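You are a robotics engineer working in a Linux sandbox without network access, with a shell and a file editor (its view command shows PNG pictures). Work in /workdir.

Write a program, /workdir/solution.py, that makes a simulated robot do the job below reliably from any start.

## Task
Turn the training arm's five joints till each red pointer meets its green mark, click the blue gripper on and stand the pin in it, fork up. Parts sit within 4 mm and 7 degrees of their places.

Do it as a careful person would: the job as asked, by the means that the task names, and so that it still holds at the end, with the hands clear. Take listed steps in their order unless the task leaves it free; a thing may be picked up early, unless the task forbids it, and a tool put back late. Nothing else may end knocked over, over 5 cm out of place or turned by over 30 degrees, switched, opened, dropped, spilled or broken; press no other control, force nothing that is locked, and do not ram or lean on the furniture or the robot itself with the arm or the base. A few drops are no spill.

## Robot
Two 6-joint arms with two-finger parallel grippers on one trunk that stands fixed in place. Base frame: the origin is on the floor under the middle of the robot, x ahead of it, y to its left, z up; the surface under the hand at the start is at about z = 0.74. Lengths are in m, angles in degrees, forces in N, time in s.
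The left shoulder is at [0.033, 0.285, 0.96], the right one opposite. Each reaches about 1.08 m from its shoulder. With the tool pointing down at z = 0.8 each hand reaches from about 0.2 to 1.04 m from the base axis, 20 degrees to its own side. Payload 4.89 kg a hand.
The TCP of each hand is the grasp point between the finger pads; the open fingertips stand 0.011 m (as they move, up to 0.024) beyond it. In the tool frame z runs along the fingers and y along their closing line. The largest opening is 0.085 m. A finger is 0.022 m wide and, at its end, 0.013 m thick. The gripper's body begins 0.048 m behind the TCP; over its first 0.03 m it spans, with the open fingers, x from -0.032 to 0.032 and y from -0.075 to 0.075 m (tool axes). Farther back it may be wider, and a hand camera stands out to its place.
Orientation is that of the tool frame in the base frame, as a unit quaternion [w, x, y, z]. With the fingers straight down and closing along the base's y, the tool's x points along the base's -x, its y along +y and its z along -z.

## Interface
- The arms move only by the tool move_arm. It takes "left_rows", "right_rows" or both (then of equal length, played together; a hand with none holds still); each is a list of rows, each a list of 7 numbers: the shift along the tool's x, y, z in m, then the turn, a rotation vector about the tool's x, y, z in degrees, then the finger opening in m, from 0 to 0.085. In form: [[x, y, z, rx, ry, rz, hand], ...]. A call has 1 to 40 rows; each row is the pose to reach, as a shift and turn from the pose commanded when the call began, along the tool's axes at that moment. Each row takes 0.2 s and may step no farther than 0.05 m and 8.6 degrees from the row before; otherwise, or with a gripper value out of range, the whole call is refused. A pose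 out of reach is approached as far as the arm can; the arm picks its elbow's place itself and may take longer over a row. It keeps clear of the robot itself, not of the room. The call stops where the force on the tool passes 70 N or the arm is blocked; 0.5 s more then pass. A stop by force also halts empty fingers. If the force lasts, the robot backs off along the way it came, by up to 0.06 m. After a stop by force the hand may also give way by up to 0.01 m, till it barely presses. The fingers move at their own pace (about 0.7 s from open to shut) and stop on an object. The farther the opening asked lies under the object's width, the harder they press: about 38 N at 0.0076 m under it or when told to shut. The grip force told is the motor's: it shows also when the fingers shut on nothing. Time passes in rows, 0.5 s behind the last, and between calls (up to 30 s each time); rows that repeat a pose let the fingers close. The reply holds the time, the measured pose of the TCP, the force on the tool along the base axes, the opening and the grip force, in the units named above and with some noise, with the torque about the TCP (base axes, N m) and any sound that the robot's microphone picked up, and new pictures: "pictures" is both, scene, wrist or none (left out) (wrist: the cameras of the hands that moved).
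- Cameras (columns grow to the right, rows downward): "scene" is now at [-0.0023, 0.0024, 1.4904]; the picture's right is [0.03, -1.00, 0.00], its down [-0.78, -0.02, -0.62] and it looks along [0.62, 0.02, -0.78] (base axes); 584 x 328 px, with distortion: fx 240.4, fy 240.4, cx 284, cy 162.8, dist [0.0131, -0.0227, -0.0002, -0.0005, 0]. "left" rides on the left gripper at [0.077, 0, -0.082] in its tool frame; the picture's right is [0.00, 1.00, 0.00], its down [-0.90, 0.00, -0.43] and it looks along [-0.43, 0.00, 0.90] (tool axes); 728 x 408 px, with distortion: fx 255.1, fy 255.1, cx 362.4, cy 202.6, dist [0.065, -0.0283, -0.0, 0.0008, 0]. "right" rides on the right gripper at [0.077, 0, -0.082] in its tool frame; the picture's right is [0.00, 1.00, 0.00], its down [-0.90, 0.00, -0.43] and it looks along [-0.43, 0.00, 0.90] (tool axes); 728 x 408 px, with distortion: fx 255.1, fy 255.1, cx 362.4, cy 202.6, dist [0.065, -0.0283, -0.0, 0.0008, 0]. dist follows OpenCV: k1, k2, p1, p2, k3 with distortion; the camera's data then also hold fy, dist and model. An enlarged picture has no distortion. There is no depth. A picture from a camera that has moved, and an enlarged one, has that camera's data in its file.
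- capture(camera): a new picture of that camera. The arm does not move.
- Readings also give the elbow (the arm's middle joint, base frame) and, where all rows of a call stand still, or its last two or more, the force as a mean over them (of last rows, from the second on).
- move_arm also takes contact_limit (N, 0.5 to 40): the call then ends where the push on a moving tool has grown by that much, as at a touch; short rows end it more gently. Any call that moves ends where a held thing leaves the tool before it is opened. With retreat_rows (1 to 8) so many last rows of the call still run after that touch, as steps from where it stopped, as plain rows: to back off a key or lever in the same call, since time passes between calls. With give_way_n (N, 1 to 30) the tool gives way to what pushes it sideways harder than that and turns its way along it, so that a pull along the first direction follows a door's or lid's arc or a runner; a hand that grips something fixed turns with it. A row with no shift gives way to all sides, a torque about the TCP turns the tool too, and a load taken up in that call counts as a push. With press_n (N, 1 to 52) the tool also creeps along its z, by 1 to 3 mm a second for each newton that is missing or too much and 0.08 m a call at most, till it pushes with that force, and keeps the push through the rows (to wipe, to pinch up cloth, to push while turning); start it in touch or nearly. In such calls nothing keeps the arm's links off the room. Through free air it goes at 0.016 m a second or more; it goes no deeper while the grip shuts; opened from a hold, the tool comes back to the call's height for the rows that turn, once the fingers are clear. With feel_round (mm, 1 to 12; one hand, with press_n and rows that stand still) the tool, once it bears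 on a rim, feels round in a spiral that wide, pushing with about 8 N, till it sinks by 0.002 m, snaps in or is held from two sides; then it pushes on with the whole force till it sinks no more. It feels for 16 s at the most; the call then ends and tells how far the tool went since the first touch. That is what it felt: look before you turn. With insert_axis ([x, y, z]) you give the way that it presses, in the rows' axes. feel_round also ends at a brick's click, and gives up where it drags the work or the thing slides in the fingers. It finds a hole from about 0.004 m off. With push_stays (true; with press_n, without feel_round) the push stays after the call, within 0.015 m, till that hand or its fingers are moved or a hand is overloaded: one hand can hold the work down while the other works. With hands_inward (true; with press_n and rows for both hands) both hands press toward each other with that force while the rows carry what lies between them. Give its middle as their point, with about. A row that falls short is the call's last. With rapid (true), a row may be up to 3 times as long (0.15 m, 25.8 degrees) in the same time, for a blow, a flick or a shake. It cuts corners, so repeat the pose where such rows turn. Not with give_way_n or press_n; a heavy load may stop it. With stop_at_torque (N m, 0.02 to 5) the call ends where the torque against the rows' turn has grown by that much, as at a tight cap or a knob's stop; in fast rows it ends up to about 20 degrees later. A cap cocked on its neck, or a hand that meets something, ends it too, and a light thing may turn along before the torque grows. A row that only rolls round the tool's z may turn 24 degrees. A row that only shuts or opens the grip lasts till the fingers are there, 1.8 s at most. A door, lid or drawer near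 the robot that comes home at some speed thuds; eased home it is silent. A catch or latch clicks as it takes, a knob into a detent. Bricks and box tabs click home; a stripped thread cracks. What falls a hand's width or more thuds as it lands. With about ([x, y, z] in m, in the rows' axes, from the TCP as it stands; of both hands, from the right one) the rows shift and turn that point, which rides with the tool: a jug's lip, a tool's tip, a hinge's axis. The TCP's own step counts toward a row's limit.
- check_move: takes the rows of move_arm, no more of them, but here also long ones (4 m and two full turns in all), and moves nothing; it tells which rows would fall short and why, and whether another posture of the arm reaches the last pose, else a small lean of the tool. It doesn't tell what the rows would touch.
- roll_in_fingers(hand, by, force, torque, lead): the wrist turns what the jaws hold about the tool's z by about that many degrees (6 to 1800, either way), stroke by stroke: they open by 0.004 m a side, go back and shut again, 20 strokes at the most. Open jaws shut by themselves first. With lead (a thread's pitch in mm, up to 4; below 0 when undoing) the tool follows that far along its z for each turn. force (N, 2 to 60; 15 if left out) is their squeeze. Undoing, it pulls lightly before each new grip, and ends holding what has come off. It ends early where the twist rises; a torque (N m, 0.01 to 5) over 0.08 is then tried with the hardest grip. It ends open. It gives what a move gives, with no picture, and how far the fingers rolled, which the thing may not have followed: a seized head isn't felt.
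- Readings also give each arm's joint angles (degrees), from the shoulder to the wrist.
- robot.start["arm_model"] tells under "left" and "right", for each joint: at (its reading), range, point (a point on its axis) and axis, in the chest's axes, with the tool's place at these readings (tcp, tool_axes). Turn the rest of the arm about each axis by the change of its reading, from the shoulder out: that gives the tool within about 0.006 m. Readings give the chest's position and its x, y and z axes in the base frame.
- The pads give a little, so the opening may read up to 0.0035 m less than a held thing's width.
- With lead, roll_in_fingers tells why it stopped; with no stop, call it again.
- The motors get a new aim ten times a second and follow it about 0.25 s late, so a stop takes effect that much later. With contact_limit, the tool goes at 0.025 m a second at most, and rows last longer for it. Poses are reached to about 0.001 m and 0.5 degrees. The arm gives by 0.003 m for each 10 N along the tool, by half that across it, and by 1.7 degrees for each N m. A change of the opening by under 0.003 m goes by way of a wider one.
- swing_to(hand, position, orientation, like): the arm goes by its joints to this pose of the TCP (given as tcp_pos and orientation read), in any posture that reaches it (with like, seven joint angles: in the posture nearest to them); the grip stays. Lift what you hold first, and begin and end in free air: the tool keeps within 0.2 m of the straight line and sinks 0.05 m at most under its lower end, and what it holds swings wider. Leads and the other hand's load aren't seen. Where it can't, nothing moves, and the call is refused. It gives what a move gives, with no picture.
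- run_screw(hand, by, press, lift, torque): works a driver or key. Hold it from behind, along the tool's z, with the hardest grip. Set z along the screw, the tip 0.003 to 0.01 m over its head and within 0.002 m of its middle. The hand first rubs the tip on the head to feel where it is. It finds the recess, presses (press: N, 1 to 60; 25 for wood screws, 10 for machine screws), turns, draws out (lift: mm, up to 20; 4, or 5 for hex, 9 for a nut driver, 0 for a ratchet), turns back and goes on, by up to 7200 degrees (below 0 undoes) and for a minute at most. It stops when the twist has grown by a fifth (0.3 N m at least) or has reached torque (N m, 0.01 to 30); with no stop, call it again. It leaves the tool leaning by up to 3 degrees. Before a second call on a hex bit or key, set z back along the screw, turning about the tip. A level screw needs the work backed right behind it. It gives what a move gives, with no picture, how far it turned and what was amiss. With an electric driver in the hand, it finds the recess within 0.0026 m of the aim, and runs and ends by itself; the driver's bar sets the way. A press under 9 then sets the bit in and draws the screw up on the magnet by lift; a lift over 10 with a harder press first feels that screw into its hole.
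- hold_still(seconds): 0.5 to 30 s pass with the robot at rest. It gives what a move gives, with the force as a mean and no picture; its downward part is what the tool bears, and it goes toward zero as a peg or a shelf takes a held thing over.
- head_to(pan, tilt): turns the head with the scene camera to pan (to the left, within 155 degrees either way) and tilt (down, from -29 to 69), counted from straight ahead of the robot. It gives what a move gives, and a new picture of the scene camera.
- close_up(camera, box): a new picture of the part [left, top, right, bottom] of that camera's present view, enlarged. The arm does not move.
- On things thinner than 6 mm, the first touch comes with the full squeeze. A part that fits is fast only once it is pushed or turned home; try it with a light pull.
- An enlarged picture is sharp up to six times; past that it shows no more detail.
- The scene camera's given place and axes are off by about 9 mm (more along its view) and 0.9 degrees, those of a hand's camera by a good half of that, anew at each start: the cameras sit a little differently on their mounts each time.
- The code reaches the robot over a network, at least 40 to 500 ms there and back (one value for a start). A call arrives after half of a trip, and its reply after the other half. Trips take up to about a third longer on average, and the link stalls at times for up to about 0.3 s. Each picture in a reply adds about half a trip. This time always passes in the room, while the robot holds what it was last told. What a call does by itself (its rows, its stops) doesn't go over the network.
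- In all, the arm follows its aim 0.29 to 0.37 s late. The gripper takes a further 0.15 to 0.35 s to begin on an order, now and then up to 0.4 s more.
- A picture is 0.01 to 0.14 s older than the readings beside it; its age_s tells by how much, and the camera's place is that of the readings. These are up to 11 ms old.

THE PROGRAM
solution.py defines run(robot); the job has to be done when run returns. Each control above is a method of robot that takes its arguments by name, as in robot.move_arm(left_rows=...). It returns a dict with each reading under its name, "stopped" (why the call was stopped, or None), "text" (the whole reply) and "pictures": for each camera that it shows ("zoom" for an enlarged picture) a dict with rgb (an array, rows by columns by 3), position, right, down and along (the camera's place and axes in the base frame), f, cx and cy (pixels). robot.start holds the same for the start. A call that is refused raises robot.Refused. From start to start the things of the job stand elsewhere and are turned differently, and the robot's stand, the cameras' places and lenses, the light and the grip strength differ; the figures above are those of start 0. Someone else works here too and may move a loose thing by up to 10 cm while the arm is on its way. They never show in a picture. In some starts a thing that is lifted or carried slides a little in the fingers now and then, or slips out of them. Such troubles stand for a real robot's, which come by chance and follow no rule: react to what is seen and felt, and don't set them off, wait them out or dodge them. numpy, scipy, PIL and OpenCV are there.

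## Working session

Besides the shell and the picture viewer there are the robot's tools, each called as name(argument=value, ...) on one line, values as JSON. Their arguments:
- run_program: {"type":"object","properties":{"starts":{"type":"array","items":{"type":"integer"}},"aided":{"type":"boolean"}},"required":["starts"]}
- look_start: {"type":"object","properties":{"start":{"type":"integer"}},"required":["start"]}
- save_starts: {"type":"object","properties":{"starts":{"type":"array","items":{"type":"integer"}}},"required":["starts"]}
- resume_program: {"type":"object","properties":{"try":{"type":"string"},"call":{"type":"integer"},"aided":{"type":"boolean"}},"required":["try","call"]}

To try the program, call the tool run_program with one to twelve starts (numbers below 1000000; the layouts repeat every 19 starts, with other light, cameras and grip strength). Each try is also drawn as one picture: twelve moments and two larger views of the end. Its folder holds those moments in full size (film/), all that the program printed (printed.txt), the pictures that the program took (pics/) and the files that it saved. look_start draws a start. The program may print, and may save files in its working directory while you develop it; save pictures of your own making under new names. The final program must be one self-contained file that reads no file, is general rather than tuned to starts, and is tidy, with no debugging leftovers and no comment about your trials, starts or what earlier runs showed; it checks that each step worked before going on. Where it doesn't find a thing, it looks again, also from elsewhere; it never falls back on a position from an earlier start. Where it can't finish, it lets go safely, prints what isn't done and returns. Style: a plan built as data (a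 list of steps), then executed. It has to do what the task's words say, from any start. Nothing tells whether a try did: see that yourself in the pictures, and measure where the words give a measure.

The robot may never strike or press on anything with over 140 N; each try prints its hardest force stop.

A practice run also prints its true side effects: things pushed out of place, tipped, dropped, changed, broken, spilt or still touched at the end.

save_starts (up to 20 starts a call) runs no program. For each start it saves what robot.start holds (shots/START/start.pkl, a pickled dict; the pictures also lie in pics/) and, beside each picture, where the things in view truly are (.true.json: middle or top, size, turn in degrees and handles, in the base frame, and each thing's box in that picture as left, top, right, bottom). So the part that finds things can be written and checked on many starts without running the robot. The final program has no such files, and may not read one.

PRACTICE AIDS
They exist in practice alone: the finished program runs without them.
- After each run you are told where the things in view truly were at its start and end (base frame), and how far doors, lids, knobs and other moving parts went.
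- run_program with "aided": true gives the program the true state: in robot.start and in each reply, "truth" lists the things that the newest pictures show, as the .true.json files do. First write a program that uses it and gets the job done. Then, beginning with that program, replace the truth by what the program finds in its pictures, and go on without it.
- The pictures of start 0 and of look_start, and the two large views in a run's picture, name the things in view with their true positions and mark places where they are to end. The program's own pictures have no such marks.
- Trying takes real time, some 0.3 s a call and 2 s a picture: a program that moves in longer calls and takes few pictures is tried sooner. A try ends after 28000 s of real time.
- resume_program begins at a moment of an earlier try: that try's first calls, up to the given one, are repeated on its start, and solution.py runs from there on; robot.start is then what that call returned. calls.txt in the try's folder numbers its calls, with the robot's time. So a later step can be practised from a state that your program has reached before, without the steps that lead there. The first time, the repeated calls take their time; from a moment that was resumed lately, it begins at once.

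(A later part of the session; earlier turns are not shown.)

run_program(starts=[0,1,2,3,4,5,6,7,8,10], aided=true)

```text
start 0: the program crashed; ended at 9 s after 6 calls; force stops 0; side effects: none; picture: runs/010_start0/film.png
truly, at the start (base frame, m): sample clevis pin middle [0.475, 0.222, 0.778], turned -94.0 degrees; blue gripper middle [0.587, -0.254, 0.759], turned -133.0 degrees; training arm forearm middle [0.677, 0.128, 0.908], turned to -60.0 degrees (shut -60.0, open 0.0); training arm wrist middle [0.69, 0.196, 0.875], turned to 120.0 degrees (shut 120.0, open 0.0); training arm upper link middle [0.647, 0.041, 0.888], turned to 60.0 degrees (shut 60.0, open 0.0); training arm flange middle [0.717, 0.222, 0.854], turned to 90.0 degrees (shut 90.0, open 0.0); black pin block middle [0.475, 0.222, 0.749], turned -118.0 degrees; leaflet middle [0.872, -0.298, 0.873], turned -79.0 degrees; training arm turret middle [0.654, -0.009, 0.807], turned to -45.0 degrees (shut -45.0, open 0.0)
truly, at the end (base frame, m): sample clevis pin middle [0.475, 0.222, 0.778], turned -94.0 degrees; blue gripper middle [0.587, -0.254, 0.759], turned -133.0 degrees
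truly, parts that move: training arm forearm turns from -60 (shut) to 0 (open) degrees: -60 at the start, -60 to -60 on the way, -60 at the end; training arm wrist turns from 120 (shut) to 0 (open) degrees: 120 at the start, 120 to 120 on the way, 120 at the end; training arm upper link turns from 60 (shut) to 0 (open) degrees: 60 at the start, 60 to 60 on the way, 60 at the end; training arm flange turns from 90 (shut) to 0 (open) degrees: 90 at the start, 90 to 90 on the way, 90 at the end; training arm turret turns from -45 (shut) to 0 (open) degrees: -45 at the start, -45 to -45 on the way, -45 at the end
[0.3589 0.5503 1.1715] [-47.9 -26.3 105.6  79.3  89.9 -47.9]
[ 0.3608 -0.5491  1.1679] [-47.6 -26.3 106.2  80.   89.7 -47.6]
Traceback (most recent call last):
  File "solution.py", line 607, in run
    p=np.array(t['training arm turret']['pivot'])
               ~^^^^^^^^^^^^^^^^^^^^^^^
KeyError: 'training arm turret'

start 1: the program crashed; ended at 8 s after 6 calls; force stops 0; side effects: none; picture: runs/010_start1/film.png
truly, at the start (base frame, m): sample clevis pin middle [0.485, 0.246, 0.778], turned -77.0 degrees; blue gripper middle [0.489, 0.071, 0.759], turned -29.0 degrees; training arm upper link middle [0.547, -0.009, 0.888], turned to 60.0 degrees (shut 60.0, open 0.0); training arm turret middle [0.554, -0.059, 0.807], turned to -45.0 degrees (shut -45.0, open 0.0); training arm flange middle [0.617, 0.171, 0.854], turned to 90.0 degrees (shut 90.0, open 0.0); training arm wrist middle [0.59, 0.146, 0.875], turned to 120.0 degrees (shut 120.0, open 0.0); training arm forearm middle [0.577, 0.078, 0.908], turned to -60.0 degrees (shut -60.0, open 0.0); black pin block middle [0.485, 0.246, 0.749], turned -101.0 degrees; leaflet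 middle [0.75, -0.324, 0.873], turned -100.0 degrees; gold cover disc middle [0.425, 0.65, 0.744], turned -90.0 degrees
truly, at the end (base frame, m): sample clevis pin middle [0.485, 0.246, 0.778], turned -77.0 degrees; blue gripper middle [0.489, 0.071, 0.759], turned -29.0 degrees; gold cover disc middle [0.425, 0.65, 0.744], turned -90.0 degrees
truly, parts that move: training arm upper link turns from 60 (shut) to 0 (open) degrees: 60 at the start, 60 to 60 on the way, 60 at the end; training arm turret turns from -45 (shut) to 0 (open) degrees: -45 at the start, -45 to -45 on the way, -45 at the end; training arm flange turns from 90 (shut) to 0 (open) degrees: 90 at the start, 90 to 90 on the way, 90 at the end; training arm wrist turns from 120 (shut) to 0 (open) degrees: 120 at the start, 120 to 120 on the way, 120 at the end; training arm forearm turns from -60 (shut) to 0 (open) degrees: -60 at the start, -60 to -60 on the way, -60 at the end
[0.362  0.5497 1.1669] [-47.5 -26.1 106.2  80.1  89.8 -47.5]
[ 0.3575 -0.5509  1.1718] [-48.3 -26.4 105.6  79.2  89.8 -48.3]
Traceback (most recent call last):
  File "solution.py", line 607, in run
    p=np.array(t['training arm turret']['pivot'])
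               ~^^^^^^^^^^^^^^^^^^^^^^^
KeyError: 'training arm turret'

start 2: the program crashed; ended at 9 s after 6 calls; force stops 0; side effects: none; picture: runs/010_start2/film.png
truly, at the start (base frame, m): sample clevis pin middle [0.642, 0.145, 0.778], turned -37.0 degrees; blue gripper middle [0.555, 0.006, 0.759], turned -12.0 degrees; leaflet middle [0.805, -0.328, 0.873], turned -90.0 degrees; training arm wrist middle [0.64, 0.096, 0.875], turned to 120.0 degrees (shut 120.0, open 0.0); training arm forearm middle [0.627, 0.028, 0.908], turned to -60.0 degrees (shut -60.0, open 0.0); training arm flange middle [0.667, 0.122, 0.854], turned to 90.0 degrees (shut 90.0, open 0.0); training arm upper link middle [0.597, -0.059, 0.888], turned to 60.0 degrees (shut 60.0, open 0.0); training arm turret middle [0.604, -0.109, 0.807], turned to -45.0 degrees (shut -45.0, open 0.0); black pin block middle [0.642, 0.145, 0.749], turned -61.0 degrees
truly, at the end (base frame, m): sample clevis pin middle [0.642, 0.145, 0.778], turned -37.0 degrees; blue gripper middle [0.555, 0.006, 0.759], turned -12.0 degrees; gold cover disc middle [0.475, 0.6, 0.744], turned -90.0 degrees
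truly, parts that move: training arm wrist turns from 120 (shut) to 0 (open) degrees: 120 at the start, 120 to 120 on the way, 120 at the end; training arm forearm turns from -60 (shut) to 0 (open) degrees: -60 at the start, -60 to -60 on the way, -60 at the end; training arm flange turns from 90 (shut) to 0 (open) degrees: 90 at the start, 90 to 90 on the way, 90 at the end; training arm upper link turns from 60 (shut) to 0 (open) degrees: 60 at the start, 60 to 60 on the way, 60 at the end; training arm turret turns from -45 (shut) to 0 (open) degrees: -45 at the start, -45 to -45 on the way, -45 at the end
[0.3591 0.549  1.1693] [-47.7 -26.4 106.   79.6  89.9 -47.7]
[ 0.3575 -0.551   1.1693] [-48.3 -26.6 106.1  79.6  89.7 -48.3]
Traceback (most recent call last):
  File "solution.py", line 607, in run
    p=np.array(t['training arm turret']['pivot'])
               ~^^^^^^^^^^^^^^^^^^^^^^^
KeyError: 'training arm turret'

start 3: the program crashed; ended at 11 s after 6 calls; force stops 0; side effects: none; picture: runs/010_start3/film.png
truly, at the start (base frame, m): sample clevis pin middle [0.499, 0.07, 0.778], turned -75.0 degrees; blue gripper middle [0.495, -0.258, 0.759], turned 154.0 degrees; training arm forearm middle [0.577, 0.028, 0.908], turned to -60.0 degrees (shut -60.0, open 0.0); training arm wrist middle [0.59, 0.096, 0.875], turned to 120.0 degrees (shut 120.0, open 0.0); training arm flange middle [0.617, 0.121, 0.854], turned to 90.0 degrees (shut 90.0, open 0.0); leaflet middle [0.764, -0.33, 0.873], turned -82.0 degrees; training arm upper link middle [0.547, -0.059, 0.888], turned to 60.0 degrees (shut 60.0, open 0.0); black pin block middle [0.499, 0.07, 0.749], turned -99.0 degrees; training arm turret middle [0.554, -0.109,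 0.807], turned to -45.0 degrees (shut -45.0, open 0.0)
truly, at the end (base frame, m): sample clevis pin middle [0.499, 0.07, 0.778], turned -75.0 degrees; blue gripper middle [0.495, -0.258, 0.759], turned 154.0 degrees; gold cover disc middle [0.425, 0.6, 0.744], turned -90.0 degrees
truly, parts that move: training arm forearm turns from -60 (shut) to 0 (open) degrees: -60 at the start, -60 to -60 on the way, -60 at the end; training arm wrist turns from 120 (shut) to 0 (open) degrees: 120 at the start, 120 to 120 on the way, 120 at the end; training arm flange turns from 90 (shut) to 0 (open) degrees: 90 at the start, 90 to 90 on the way, 90 at the end; training arm upper link turns from 60 (shut) to 0 (open) degrees: 60 at the start, 60 to 60 on the way, 60 at the end; training arm turret turns from -45 (shut) to 0 (open) degrees: -45 at the start, -45 to -45 on the way, -45 at the end
[0.362  0.5508 1.1701] [-47.5 -25.8 105.6  79.8  90.  -47.5]
[ 0.3622 -0.5477  1.1714] [-47.2 -26.1 105.5  79.6  89.8 -47.2]
Traceback (most recent call last):
  File "solution.py", line 607, in run
    p=np.array(t['training arm turret']['pivot'])
               ~^^^^^^^^^^^^^^^^^^^^^^^
KeyError: 'training arm turret'

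start 4: the program crashed; ended at 8 s after 6 calls; force stops 0; side effects: none; picture: runs/010_start4/film.png
truly, at the start (base frame, m): sample clevis pin middle [0.845, 0.104, 0.778], turned -48.0 degrees; blue gripper middle [0.718, -0.394, 0.759], turned 9.0 degrees; training arm forearm middle [0.827, -0.022, 0.908], turned to -60.0 degrees (shut -60.0, open 0.0); training arm wrist middle [0.84, 0.046, 0.875], turned to 120.0 degrees (shut 120.0, open 0.0); training arm turret middle [0.804, -0.159, 0.807], turned to -45.0 degrees (shut -45.0, open 0.0); training arm upper link middle [0.797, -0.109, 0.888], turned to 60.0 degrees (shut 60.0, open 0.0); training arm flange middle [0.867, 0.071, 0.854], turned to 90.0 degrees (shut 90.0, open 0.0); leaflet middle [0.988, -0.417, 0.873], turned -104.0 degrees; black pin block middle [0.845, 0.104, 0.749], turned -72.0 degrees
truly, at the end (base frame, m): sample clevis pin middle [0.845, 0.104, 0.778], turned -48.0 degrees; blue gripper middle [0.718, -0.394, 0.759], turned 9.0 degrees
truly, parts that move: training arm forearm turns from -60 (shut) to 0 (open) degrees: -60 at the start, -60 to -60 on the way, -60 at the end; training arm wrist turns from 120 (shut) to 0 (open) degrees: 120 at the start, 120 to 120 on the way, 120 at the end; training arm turret turns from -45 (shut) to 0 (open) degrees: -45 at the start, -45 to -45 on the way, -45 at the end; training arm upper link turns from 60 (shut) to 0 (open) degrees: 60 at the start, 60 to 60 on the way, 60 at the end; training arm flange turns from 90 (shut) to 0 (open) degrees: 90 at the start, 90 to 90 on the way, 90 at the end
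[0.3609 0.552  1.1674] [-48.  -26.  106.1  80.   89.7 -48. ]
[ 0.362  -0.5501  1.1687] [-47.5 -26.  105.9  79.9  89.7 -47.6]
Traceback (most recent call last):
  File "solution.py", line 607, in run
    p=np.array(t['training arm turret']['pivot'])
               ~^^^^^^^^^^^^^^^^^^^^^^^
KeyError: 'training arm turret'

start 5: the program crashed; ended at 12 s after 6 calls; force stops 0; side effects: none; picture: runs/010_start5/film.png
truly, at the start (base frame, m): sample clevis pin middle [0.303, 0.033, 0.778], turned -40.0 degrees; blue gripper middle [0.413, -0.237, 0.759], turned -4.0 degrees; training arm forearm middle [0.477, 0.028, 0.908], turned to -60.0 degrees (shut -60.0, open 0.0); training arm wrist middle [0.49, 0.096, 0.875], turned to 120.0 degrees (shut 120.0, open 0.0); training arm flange middle [0.517, 0.122, 0.854], turned to 90.0 degrees (shut 90.0, open 0.0); leaflet middle [0.642, -0.393, 0.873], turned -103.0 degrees; training arm upper link middle [0.447, -0.059, 0.888], turned to 60.0 degrees (shut 60.0, open 0.0); training arm turret middle [0.454, -0.109, 0.807], turned to -45.0 degrees (shut -45.0, open 0.0); black pin block middle [0.303, 0.033, 0.749], turned -64.0 degrees
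truly, at the end (base frame, m): sample clevis pin middle [0.303, 0.033, 0.778], turned -40.0 degrees; blue gripper middle [0.413, -0.237, 0.759], turned -4.0 degrees
truly, parts that move: training arm forearm turns from -60 (shut) to 0 (open) degrees: -60 at the start, -60 to -60 on the way, -60 at the end; training arm wrist turns from 120 (shut) to 0 (open) degrees: 120 at the start, 120 to 120 on the way, 120 at the end; training arm flange turns from 90 (shut) to 0 (open) degrees: 90 at the start, 90 to 90 on the way, 90 at the end; training arm upper link turns from 60 (shut) to 0 (open) degrees: 60 at the start, 60 to 60 on the way, 60 at the end; training arm turret turns from -45 (shut) to 0 (open) degrees: -45 at the start, -45 to -45 on the way, -45 at the end
[0.3594 0.5489 1.1689] [-47.7 -26.4 106.   79.6  89.8 -47.7]
[ 0.3596 -0.5489  1.1696] [-47.7 -26.4 106.   79.6  89.8 -47.8]
Traceback (most recent call last):
  File "solution.py", line 607, in run
    p=np.array(t['training arm turret']['pivot'])
               ~^^^^^^^^^^^^^^^^^^^^^^^
KeyError: 'training arm turret'

start 6: the program crashed; ended at 8 s after 6 calls; force stops 0; side effects: none; picture: runs/010_start6/film.png
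truly, at the start (base frame, m): sample clevis pin middle [0.424, 0.096, 0.778], turned -61.0 degrees; blue gripper middle [0.3, -0.067, 0.759], turned 54.0 degrees; training arm flange middle [0.517, 0.121, 0.854], turned to 90.0 degrees (shut 90.0, open 0.0); training arm wrist middle [0.49, 0.096, 0.875], turned to 120.0 degrees (shut 120.0, open 0.0); leaflet middle [0.596, -0.343, 0.873], turned -108.0 degrees; training arm forearm middle [0.477, 0.028, 0.908], turned to -60.0 degrees (shut -60.0, open 0.0); training arm upper link middle [0.447, -0.059, 0.888], turned to 60.0 degrees (shut 60.0, open 0.0); training arm turret middle [0.454, -0.109, 0.807], turned to -45.0 degrees (shut -45.0, open 0.0); black pin block middle [0.424, 0.096, 0.749], turned -85.0 degrees
truly, at the end (base frame, m): sample clevis pin middle [0.424, 0.096, 0.778], turned -61.0 degrees; blue gripper middle [0.3, -0.067, 0.759], turned 54.0 degrees; gold cover disc middle [0.325, 0.6, 0.744], turned -90.0 degrees
truly, parts that move: training arm flange turns from 90 (shut) to 0 (open) degrees: 90 at the start, 90 to 90 on the way, 90 at the end; training arm wrist turns from 120 (shut) to 0 (open) degrees: 120 at the start, 120 to 120 on the way, 120 at the end; training arm forearm turns from -60 (shut) to 0 (open) degrees: -60 at the start, -60 to -60 on the way, -60 at the end; training arm upper link turns from 60 (shut) to 0 (open) degrees: 60 at the start, 60 to 60 on the way, 60 at the end; training arm turret turns from -45 (shut) to 0 (open) degrees: -45 at the start, -45 to -45 on the way, -45 at the end
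[0.3596 0.5507 1.1716] [-47.9 -26.2 105.5  79.4  89.8 -47.9]
[ 0.3582 -0.552   1.1701] [-48.3 -26.3 105.9  79.5  89.8 -48.3]
Traceback (most recent call last):
  File "solution.py", line 607, in run
    p=np.array(t['training arm turret']['pivot'])
               ~^^^^^^^^^^^^^^^^^^^^^^^
KeyError: 'training arm turret'

start 7: the program crashed; ended at 9 s after 6 calls; force stops 0; side effects: none; picture: runs/010_start7/film.png
truly, at the start (base frame, m): sample clevis pin middle [0.35, 0.236, 0.778], turned -93.0 degrees; blue gripper middle [0.339, -0.167, 0.759], turned 23.0 degrees; leaflet middle [0.66, -0.25, 0.873], turned -100.0 degrees; training arm flange middle [0.567, 0.171, 0.854], turned to 90.0 degrees (shut 90.0, open 0.0); training arm wrist middle [0.54, 0.146, 0.875], turned to 120.0 degrees (shut 120.0, open 0.0); training arm forearm middle [0.527, 0.078, 0.908], turned to -60.0 degrees (shut -60.0, open 0.0); training arm turret middle [0.504, -0.059, 0.807], turned to -45.0 degrees (shut -45.0, open 0.0); training arm upper link middle [0.497, -0.009, 0.888], turned to 60.0 degrees (shut 60.0, open 0.0); black pin block middle [0.35, 0.236, 0.749], turned -117.0 degrees
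truly, at the end (base frame, m): sample clevis pin middle [0.35, 0.236, 0.778], turned -93.0 degrees; blue gripper middle [0.339, -0.167, 0.759], turned 23.0 degrees
truly, parts that move: training arm flange turns from 90 (shut) to 0 (open) degrees: 90 at the start, 90 to 90 on the way, 90 at the end; training arm wrist turns from 120 (shut) to 0 (open) degrees: 120 at the start, 120 to 120 on the way, 120 at the end; training arm forearm turns from -60 (shut) to 0 (open) degrees: -60 at the start, -60 to -60 on the way, -60 at the end; training arm turret turns from -45 (shut) to 0 (open) degrees: -45 at the start, -45 to -45 on the way, -45 at the end; training arm upper link turns from 60 (shut) to 0 (open) degrees: 60 at the start, 60 to 60 on the way, 60 at the end
[0.3607 0.5499 1.1688] [-47.6 -26.2 106.   79.8  89.9 -47.6]
[ 0.3594 -0.5497  1.1693] [-47.8 -26.3 105.9  79.6  89.9 -47.8]
Traceback (most recent call last):
  File "solution.py", line 607, in run
    p=np.array(t['training arm turret']['pivot'])
               ~^^^^^^^^^^^^^^^^^^^^^^^
KeyError: 'training arm turret'

start 8: the program crashed; ended at 6 s after 6 calls; force stops 0; side effects: none; picture: runs/010_start8/film.png
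truly, at the start (base frame, m): sample clevis pin middle [0.877, 0.128, 0.778], turned -60.0 degrees; blue gripper middle [0.706, -0.317, 0.759], turned -41.0 degrees; training arm upper link middle [0.797, -0.109, 0.888], turned to 60.0 degrees (shut 60.0, open 0.0); gold cover disc middle [0.675, 0.55, 0.744], turned -90.0 degrees; training arm turret middle [0.804, -0.159, 0.807], turned to -45.0 degrees (shut -45.0, open 0.0)
truly, at the end (base frame, m): sample clevis pin middle [0.877, 0.128, 0.778], turned -60.0 degrees; blue gripper middle [0.706, -0.317, 0.759], turned -41.0 degrees
truly, parts that move: training arm upper link turns from 60 (shut) to 0 (open) degrees: 60 at the start, 60 to 60 on the way, 60 at the end; training arm turret turns from -45 (shut) to 0 (open) degrees: -45 at the start, -45 to -45 on the way, -45 at the end
[0.3584 0.5516 1.1685] [-48.1 -26.5 106.2  79.9  89.9 -48.1]
[ 0.3589 -0.5475  1.17  ] [-47.7 -26.6 106.   79.4  89.8 -47.7]
Traceback (most recent call last):
  File "solution.py", line 607, in run
    p=np.array(t['training arm turret']['pivot'])
               ~^^^^^^^^^^^^^^^^^^^^^^^
KeyError: 'training arm turret'

start 10: the program crashed; ended at 8 s after 6 calls; force stops 0; side effects: none; picture: runs/010_start10/film.png
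truly, at the start (base frame, m): sample clevis pin middle [0.527, 0.072, 0.778], turned -50.0 degrees; blue gripper middle [0.52, -0.268, 0.759], turned 174.0 degrees; training arm forearm middle [0.527, 0.028, 0.908], turned to -60.0 degrees (shut -60.0, open 0.0); training arm wrist middle [0.54, 0.096, 0.875], turned to 120.0 degrees (shut 120.0, open 0.0); training arm flange middle [0.567, 0.121, 0.854], turned to 90.0 degrees (shut 90.0, open 0.0); leaflet middle [0.747, -0.276, 0.873], turned -90.0 degrees; training arm upper link middle [0.497, -0.059, 0.888], turned to 60.0 degrees (shut 60.0, open 0.0); black pin block middle [0.527, 0.072, 0.749], turned -74.0 degrees; training arm turret middle [0.504, -0.109, 0.807], turned to -45.0 degrees (shut -45.0, open 0.0)
truly, at the end (base frame, m): sample clevis pin middle [0.527, 0.072, 0.778], turned -50.0 degrees; blue gripper middle [0.52, -0.268, 0.759], turned 174.0 degrees; gold cover disc middle [0.375, 0.6, 0.744], turned -90.0 degrees
truly, parts that move: training arm forearm turns from -60 (shut) to 0 (open) degrees: -60 at the start, -60 to -60 on the way, -60 at the end; training arm wrist turns from 120 (shut) to 0 (open) degrees: 120 at the start, 120 to 120 on the way, 120 at the end; training arm flange turns from 90 (shut) to 0 (open) degrees: 90 at the start, 90 to 90 on the way, 90 at the end; training arm upper link turns from 60 (shut) to 0 (open) degrees: 60 at the start, 60 to 60 on the way, 60 at the end; training arm turret turns from -45 (shut) to 0 (open) degrees: -45 at the start, -45 to -45 on the way, -45 at the end
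[0.3582 0.5507 1.1697] [-48.2 -26.4 105.9  79.4  89.8 -48.2]
[ 0.3624 -0.5493  1.1672] [-47.3 -26.1 106.2  80.2  89.8 -47.3]
Traceback (most recent call last):
  File "solution.py", line 607, in run
    p=np.array(t['training arm turret']['pivot'])
               ~^^^^^^^^^^^^^^^^^^^^^^^
KeyError: 'training arm turret'
```

```bash
cd /workdir; ls; ls src dev runs; cat src/a_shapes.py
```

```text
dev
pics
runs
shots
solution.py
src
start0
tab.py
dev:
base.py
e1.py
e2.py
e3.py
e4.py
e5.py
e6.py
fit.py
g2.py
g3.py
geo.py
kin.py
mont.py
t1.py
t2.py
x.pkl

runs:
002_start1
003_start0
004_start0
005_start0
006_start0
007_start0
008_start0
009_start0
010_start0
010_start1
010_start10
010_start2
010_start3
010_start4
010_start5
010_start6
010_start7
010_start8

src:
a_shapes.py
b_vision.py
c_hand.py
"""Turn the training arm to its marks, click the blue gripper on and stand the pin in it.

Things are measured by fitting their outlines to the edges in enlarged pictures.
Poses are 4 x 4 matrices in metres; shapes are given in millimetres.
"""
from collections import namedtuple
from itertools import product

import cv2
import numpy as np
from numpy.linalg import inv, norm
from scipy.spatial.transform import Rotation


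class Stuck(Exception):
    """A step cannot be carried out."""


# ---------------------------------------------------------------- poses

X, Y, Z = np.eye(3)
MM = 0.001


def shift(offset):
    pose = np.eye(4)
    pose[:3, 3] = offset
    return pose


def pose_of(vector):
    """The pose for a shift followed by a rotation vector in degrees."""
    pose = shift(vector[:3])
    pose[:3, :3] = cv2.Rodrigues(np.radians(np.array(vector[3:], float)))[0]
    return pose


def vector_of(pose):
    return np.r_[pose[:3, 3], np.degrees(Rotation.from_matrix(pose[:3, :3]).as_rotvec())]


def turn(axis, degrees):
    return pose_of([0, 0, 0, *(axis * degrees)])


def moved(pose, points):
    return np.asarray(points, float) @ pose[:3, :3].T + pose[:3, 3]


def apart(a, b):
    """Distance and angle between two poses."""
    step = vector_of(inv(a) @ b)
    return norm(step[:3]), norm(step[3:])


def line(start, end, step=0.02, degrees=5.0):
    """Poses along the straight way from start to end, without the start."""
    way = vector_of(inv(start) @ end)
    count = int(max(1, np.ceil(norm(way[:3]) / step), np.ceil(norm(way[3:]) / degrees)))
    return [start @ pose_of(way * k / count) for k in range(1, count + 1)]


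def backed(tool, distance):
    return tool @ shift(-distance * Z)


def tilt_of(tool):
    """Degrees by which a tool leans from pointing straight down."""
    return np.degrees(np.arccos(np.clip(-tool[2, 2], -1, 1)))


DOWN = turn(Y, 180)

# ---------------------------------------------------------------- shapes

# A solid is the unit cylinder or cube under an affine map. `edges` names those that show well:
# "side", "top", "foot" and, only where they stand against the background, "outline".
Solid = namedtuple("Solid", "round map edges")


def _solid(is_round, half_x, half_y, low, high, edges, at):
    stretch = np.diag([half_x * MM, half_y * MM, (high - low) / 2 * MM, 1])
    return Solid(is_round, shift(np.r_[at, (low + high) / 2] * MM) @ stretch, edges.split())


def cylinder(radius, low, high, edges="", at=(0, 0)):
    return _solid(True, radius, radius, low, high, edges, at)


def cuboid(half_x, half_y, low, high, edges="", at=(0, 0)):
    return _solid(False, half_x, half_y, low, high, edges, at)


def placed(solids, pose):
    return [Solid(s.round, pose @ s.map, s.edges) for s in solids]


def surface(solids, spacing=0.006):
    """Points spread over the solids' surfaces."""
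    clouds = []
    for solid in solids:
        counts = np.ceil(2 * norm(solid.map[:3, :3], axis=0) / spacing).astype(int) + 1
        grid = np.stack(np.meshgrid(*(np.linspace(-1, 1, n) for n in counts)), -1).reshape(-1, 3)
        grid = grid[np.abs(grid).max(1) == 1]
        if solid.round:
            grid[:, :2] *= (np.abs(grid[:, :2]).max(1) / (norm(grid[:, :2], axis=1) + 1e-9))[:, None]
        clouds.append(moved(solid.map, grid))
    return np.vstack(clouds)


def _housing(radius, dial, height):
    solids = [cylinder(radius, -14, 15, "side"), cylinder(dial, 15, 18.6, "top foot"),
              cylinder(radius - 4, -18, -14)]
    return placed(solids, shift(height * MM * Z) @ turn(Y, 90))


def _hub(radius):
    return placed([cylinder(radius, -16, 15, "side"), cylinder(radius - 4, 15, 20)], turn(Y, 90))


# The training arm from the base plate outwards; x of a link runs along its hinge.
LINKS = [
    [cuboid(64.5, 64.5, 0, 8.2, "top"), cylinder(47.9, 8, 20, "top"), cylinder(31, 20, 40),
     cylinder(14, 40, 80)]
    + [cylinder(4.65, 8.2, 13.6, "side outline", at) for at in product((-53, 53), repeat=2)],
    _housing(25, 36.8, 0),
    _hub(23) + [cylinder(14, 0, 120, "side")] + _housing(22, 33.9, 120),
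    _hub(20) + [cylinder(12, 0, 120, "side")] + _housing(19, 30.9, 120),
    _hub(17) + [cylinder(12.5, 0, 33, "side"), cylinder(18.5, 33, 36, "top foot"),
                cylinder(11, 36, 44, "side")],
    [cuboid(9.8, 16.5, 44.4, 57.5, "outline"), cuboid(5.2, 5.2, 57.5, 67.7, "side top")],
]
JOINTS = ["turret", "shoulder", "elbow", "wrist", "flange"]
SHOULDER_HEIGHT = 0.0959
DETENT = 15.0
# Joint angles count from where the pointer meets its mark. The leaflet's first picture
# serves as the first guess at them.
LEAFLET_ANGLES = (-45.0, 60.0, -60.0, 120.0, 90.0)
MARKS = np.zeros(5)


def link_poses(base, angles):
    turret = base @ turn(Z, angles[0] + 180) @ shift(SHOULDER_HEIGHT * Z)
    upper = turret @ shift((0.04, 0, 0)) @ turn(X, angles[1] - 30)
    fore = upper @ shift((0.04, 0, 0.12)) @ turn(X, angles[2] + 150)
    wrist = fore @ shift((0.04, 0, 0.12)) @ turn(X, angles[3] - 120)
    return [base, turret, upper, fore, wrist, wrist @ turn(Z, angles[4])]


def arm_solids(base, angles, links=range(6)):
    poses = link_poses(base, angles)
    return [solid for k in links for solid in placed(LINKS[k], poses[k])]


# seat: its place on the flange. widths: across its x and y. pinch: how far up the fingertips
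# stay. depth: how far it sinks into its seat.
Part = namedtuple("Part", "name solids seat widths pinch depth")

GRIPPER = Part(
    "blue gripper",
    [cuboid(20.7, 12.2, 0, 21.8, "outline"), cuboid(12.25, 10.3, 21.8, 37.3, "side top"),
     cuboid(3.3, 5.8, 21.8, 27.6, "side top", (15.5, 0)),
     cuboid(3.3, 5.8, 21.8, 27.6, "side top", (-15.5, 0)), cylinder(7.8, 37.3, 37.32, "top")],
    shift(0.058 * Z) @ turn(Z, 90), (0.042, 0.025), 0.005, 0.010)
PIN = Part(
    "pin",
    [cylinder(6, 1, 16.5, "side foot"), cylinder(9, 16.9, 20.7, "side top foot"),
     cylinder(6.6, 23, 28, "side"), cylinder(8.8, 30.3, 37.7, "side top foot"),
     cylinder(5.5, 40, 47, "side"), cylinder(8.7, 48.5, 52, "side foot"),
     cuboid(2, 5.5, 52, 67.8, "outline", (5.5, 0)), cuboid(2, 5.5, 52, 67.8, "outline", (-5.5, 0))],
    GRIPPER.seat @ shift(0.022 * Z), (0.018, 0.018), 0.028, 0.0155)
HOLES = (0, -30, 30)
HOLE_FLOOR = 0.004
BLOCK = [cuboid(49.9, 30, 0, 18, "side top")] + [
    cylinder(6.5, 18, 18.02, "top", (x, 0)) for x in HOLES[1:]]
# The leaflet, from the middle of its lower edge; x points away from the reader.
LEAFLET = placed([cuboid(2, 215, 0, 295)], turn(Y, 22)) + [cuboid(97, 215, 0, 3, at=(97, 0))]


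def fingertip(opening):
    """How far the fingertips stand beyond the TCP."""
    return 0.011 + 0.013 * np.sqrt(max(0.0, 1 - (opening / 0.085) ** 2))


def finger_solids(opening):
    half, tip = opening / 2 / MM, fingertip(opening) / MM
    return [solid for side in (-1, 1) for solid in (
        cuboid(11, 6.5, tip - 36, tip, at=(0, side * (half + 6.5))),
        cuboid(15, 16, -60, tip - 36, at=(0, side * (half + 16))))]


# The gripper's body, its stem and the hand camera.
HAND_BODY = [cuboid(34, 70, -90, -48), cuboid(40, 40, -200, -80), cuboid(35, 26, -125, -62, at=(70, 0))]
```

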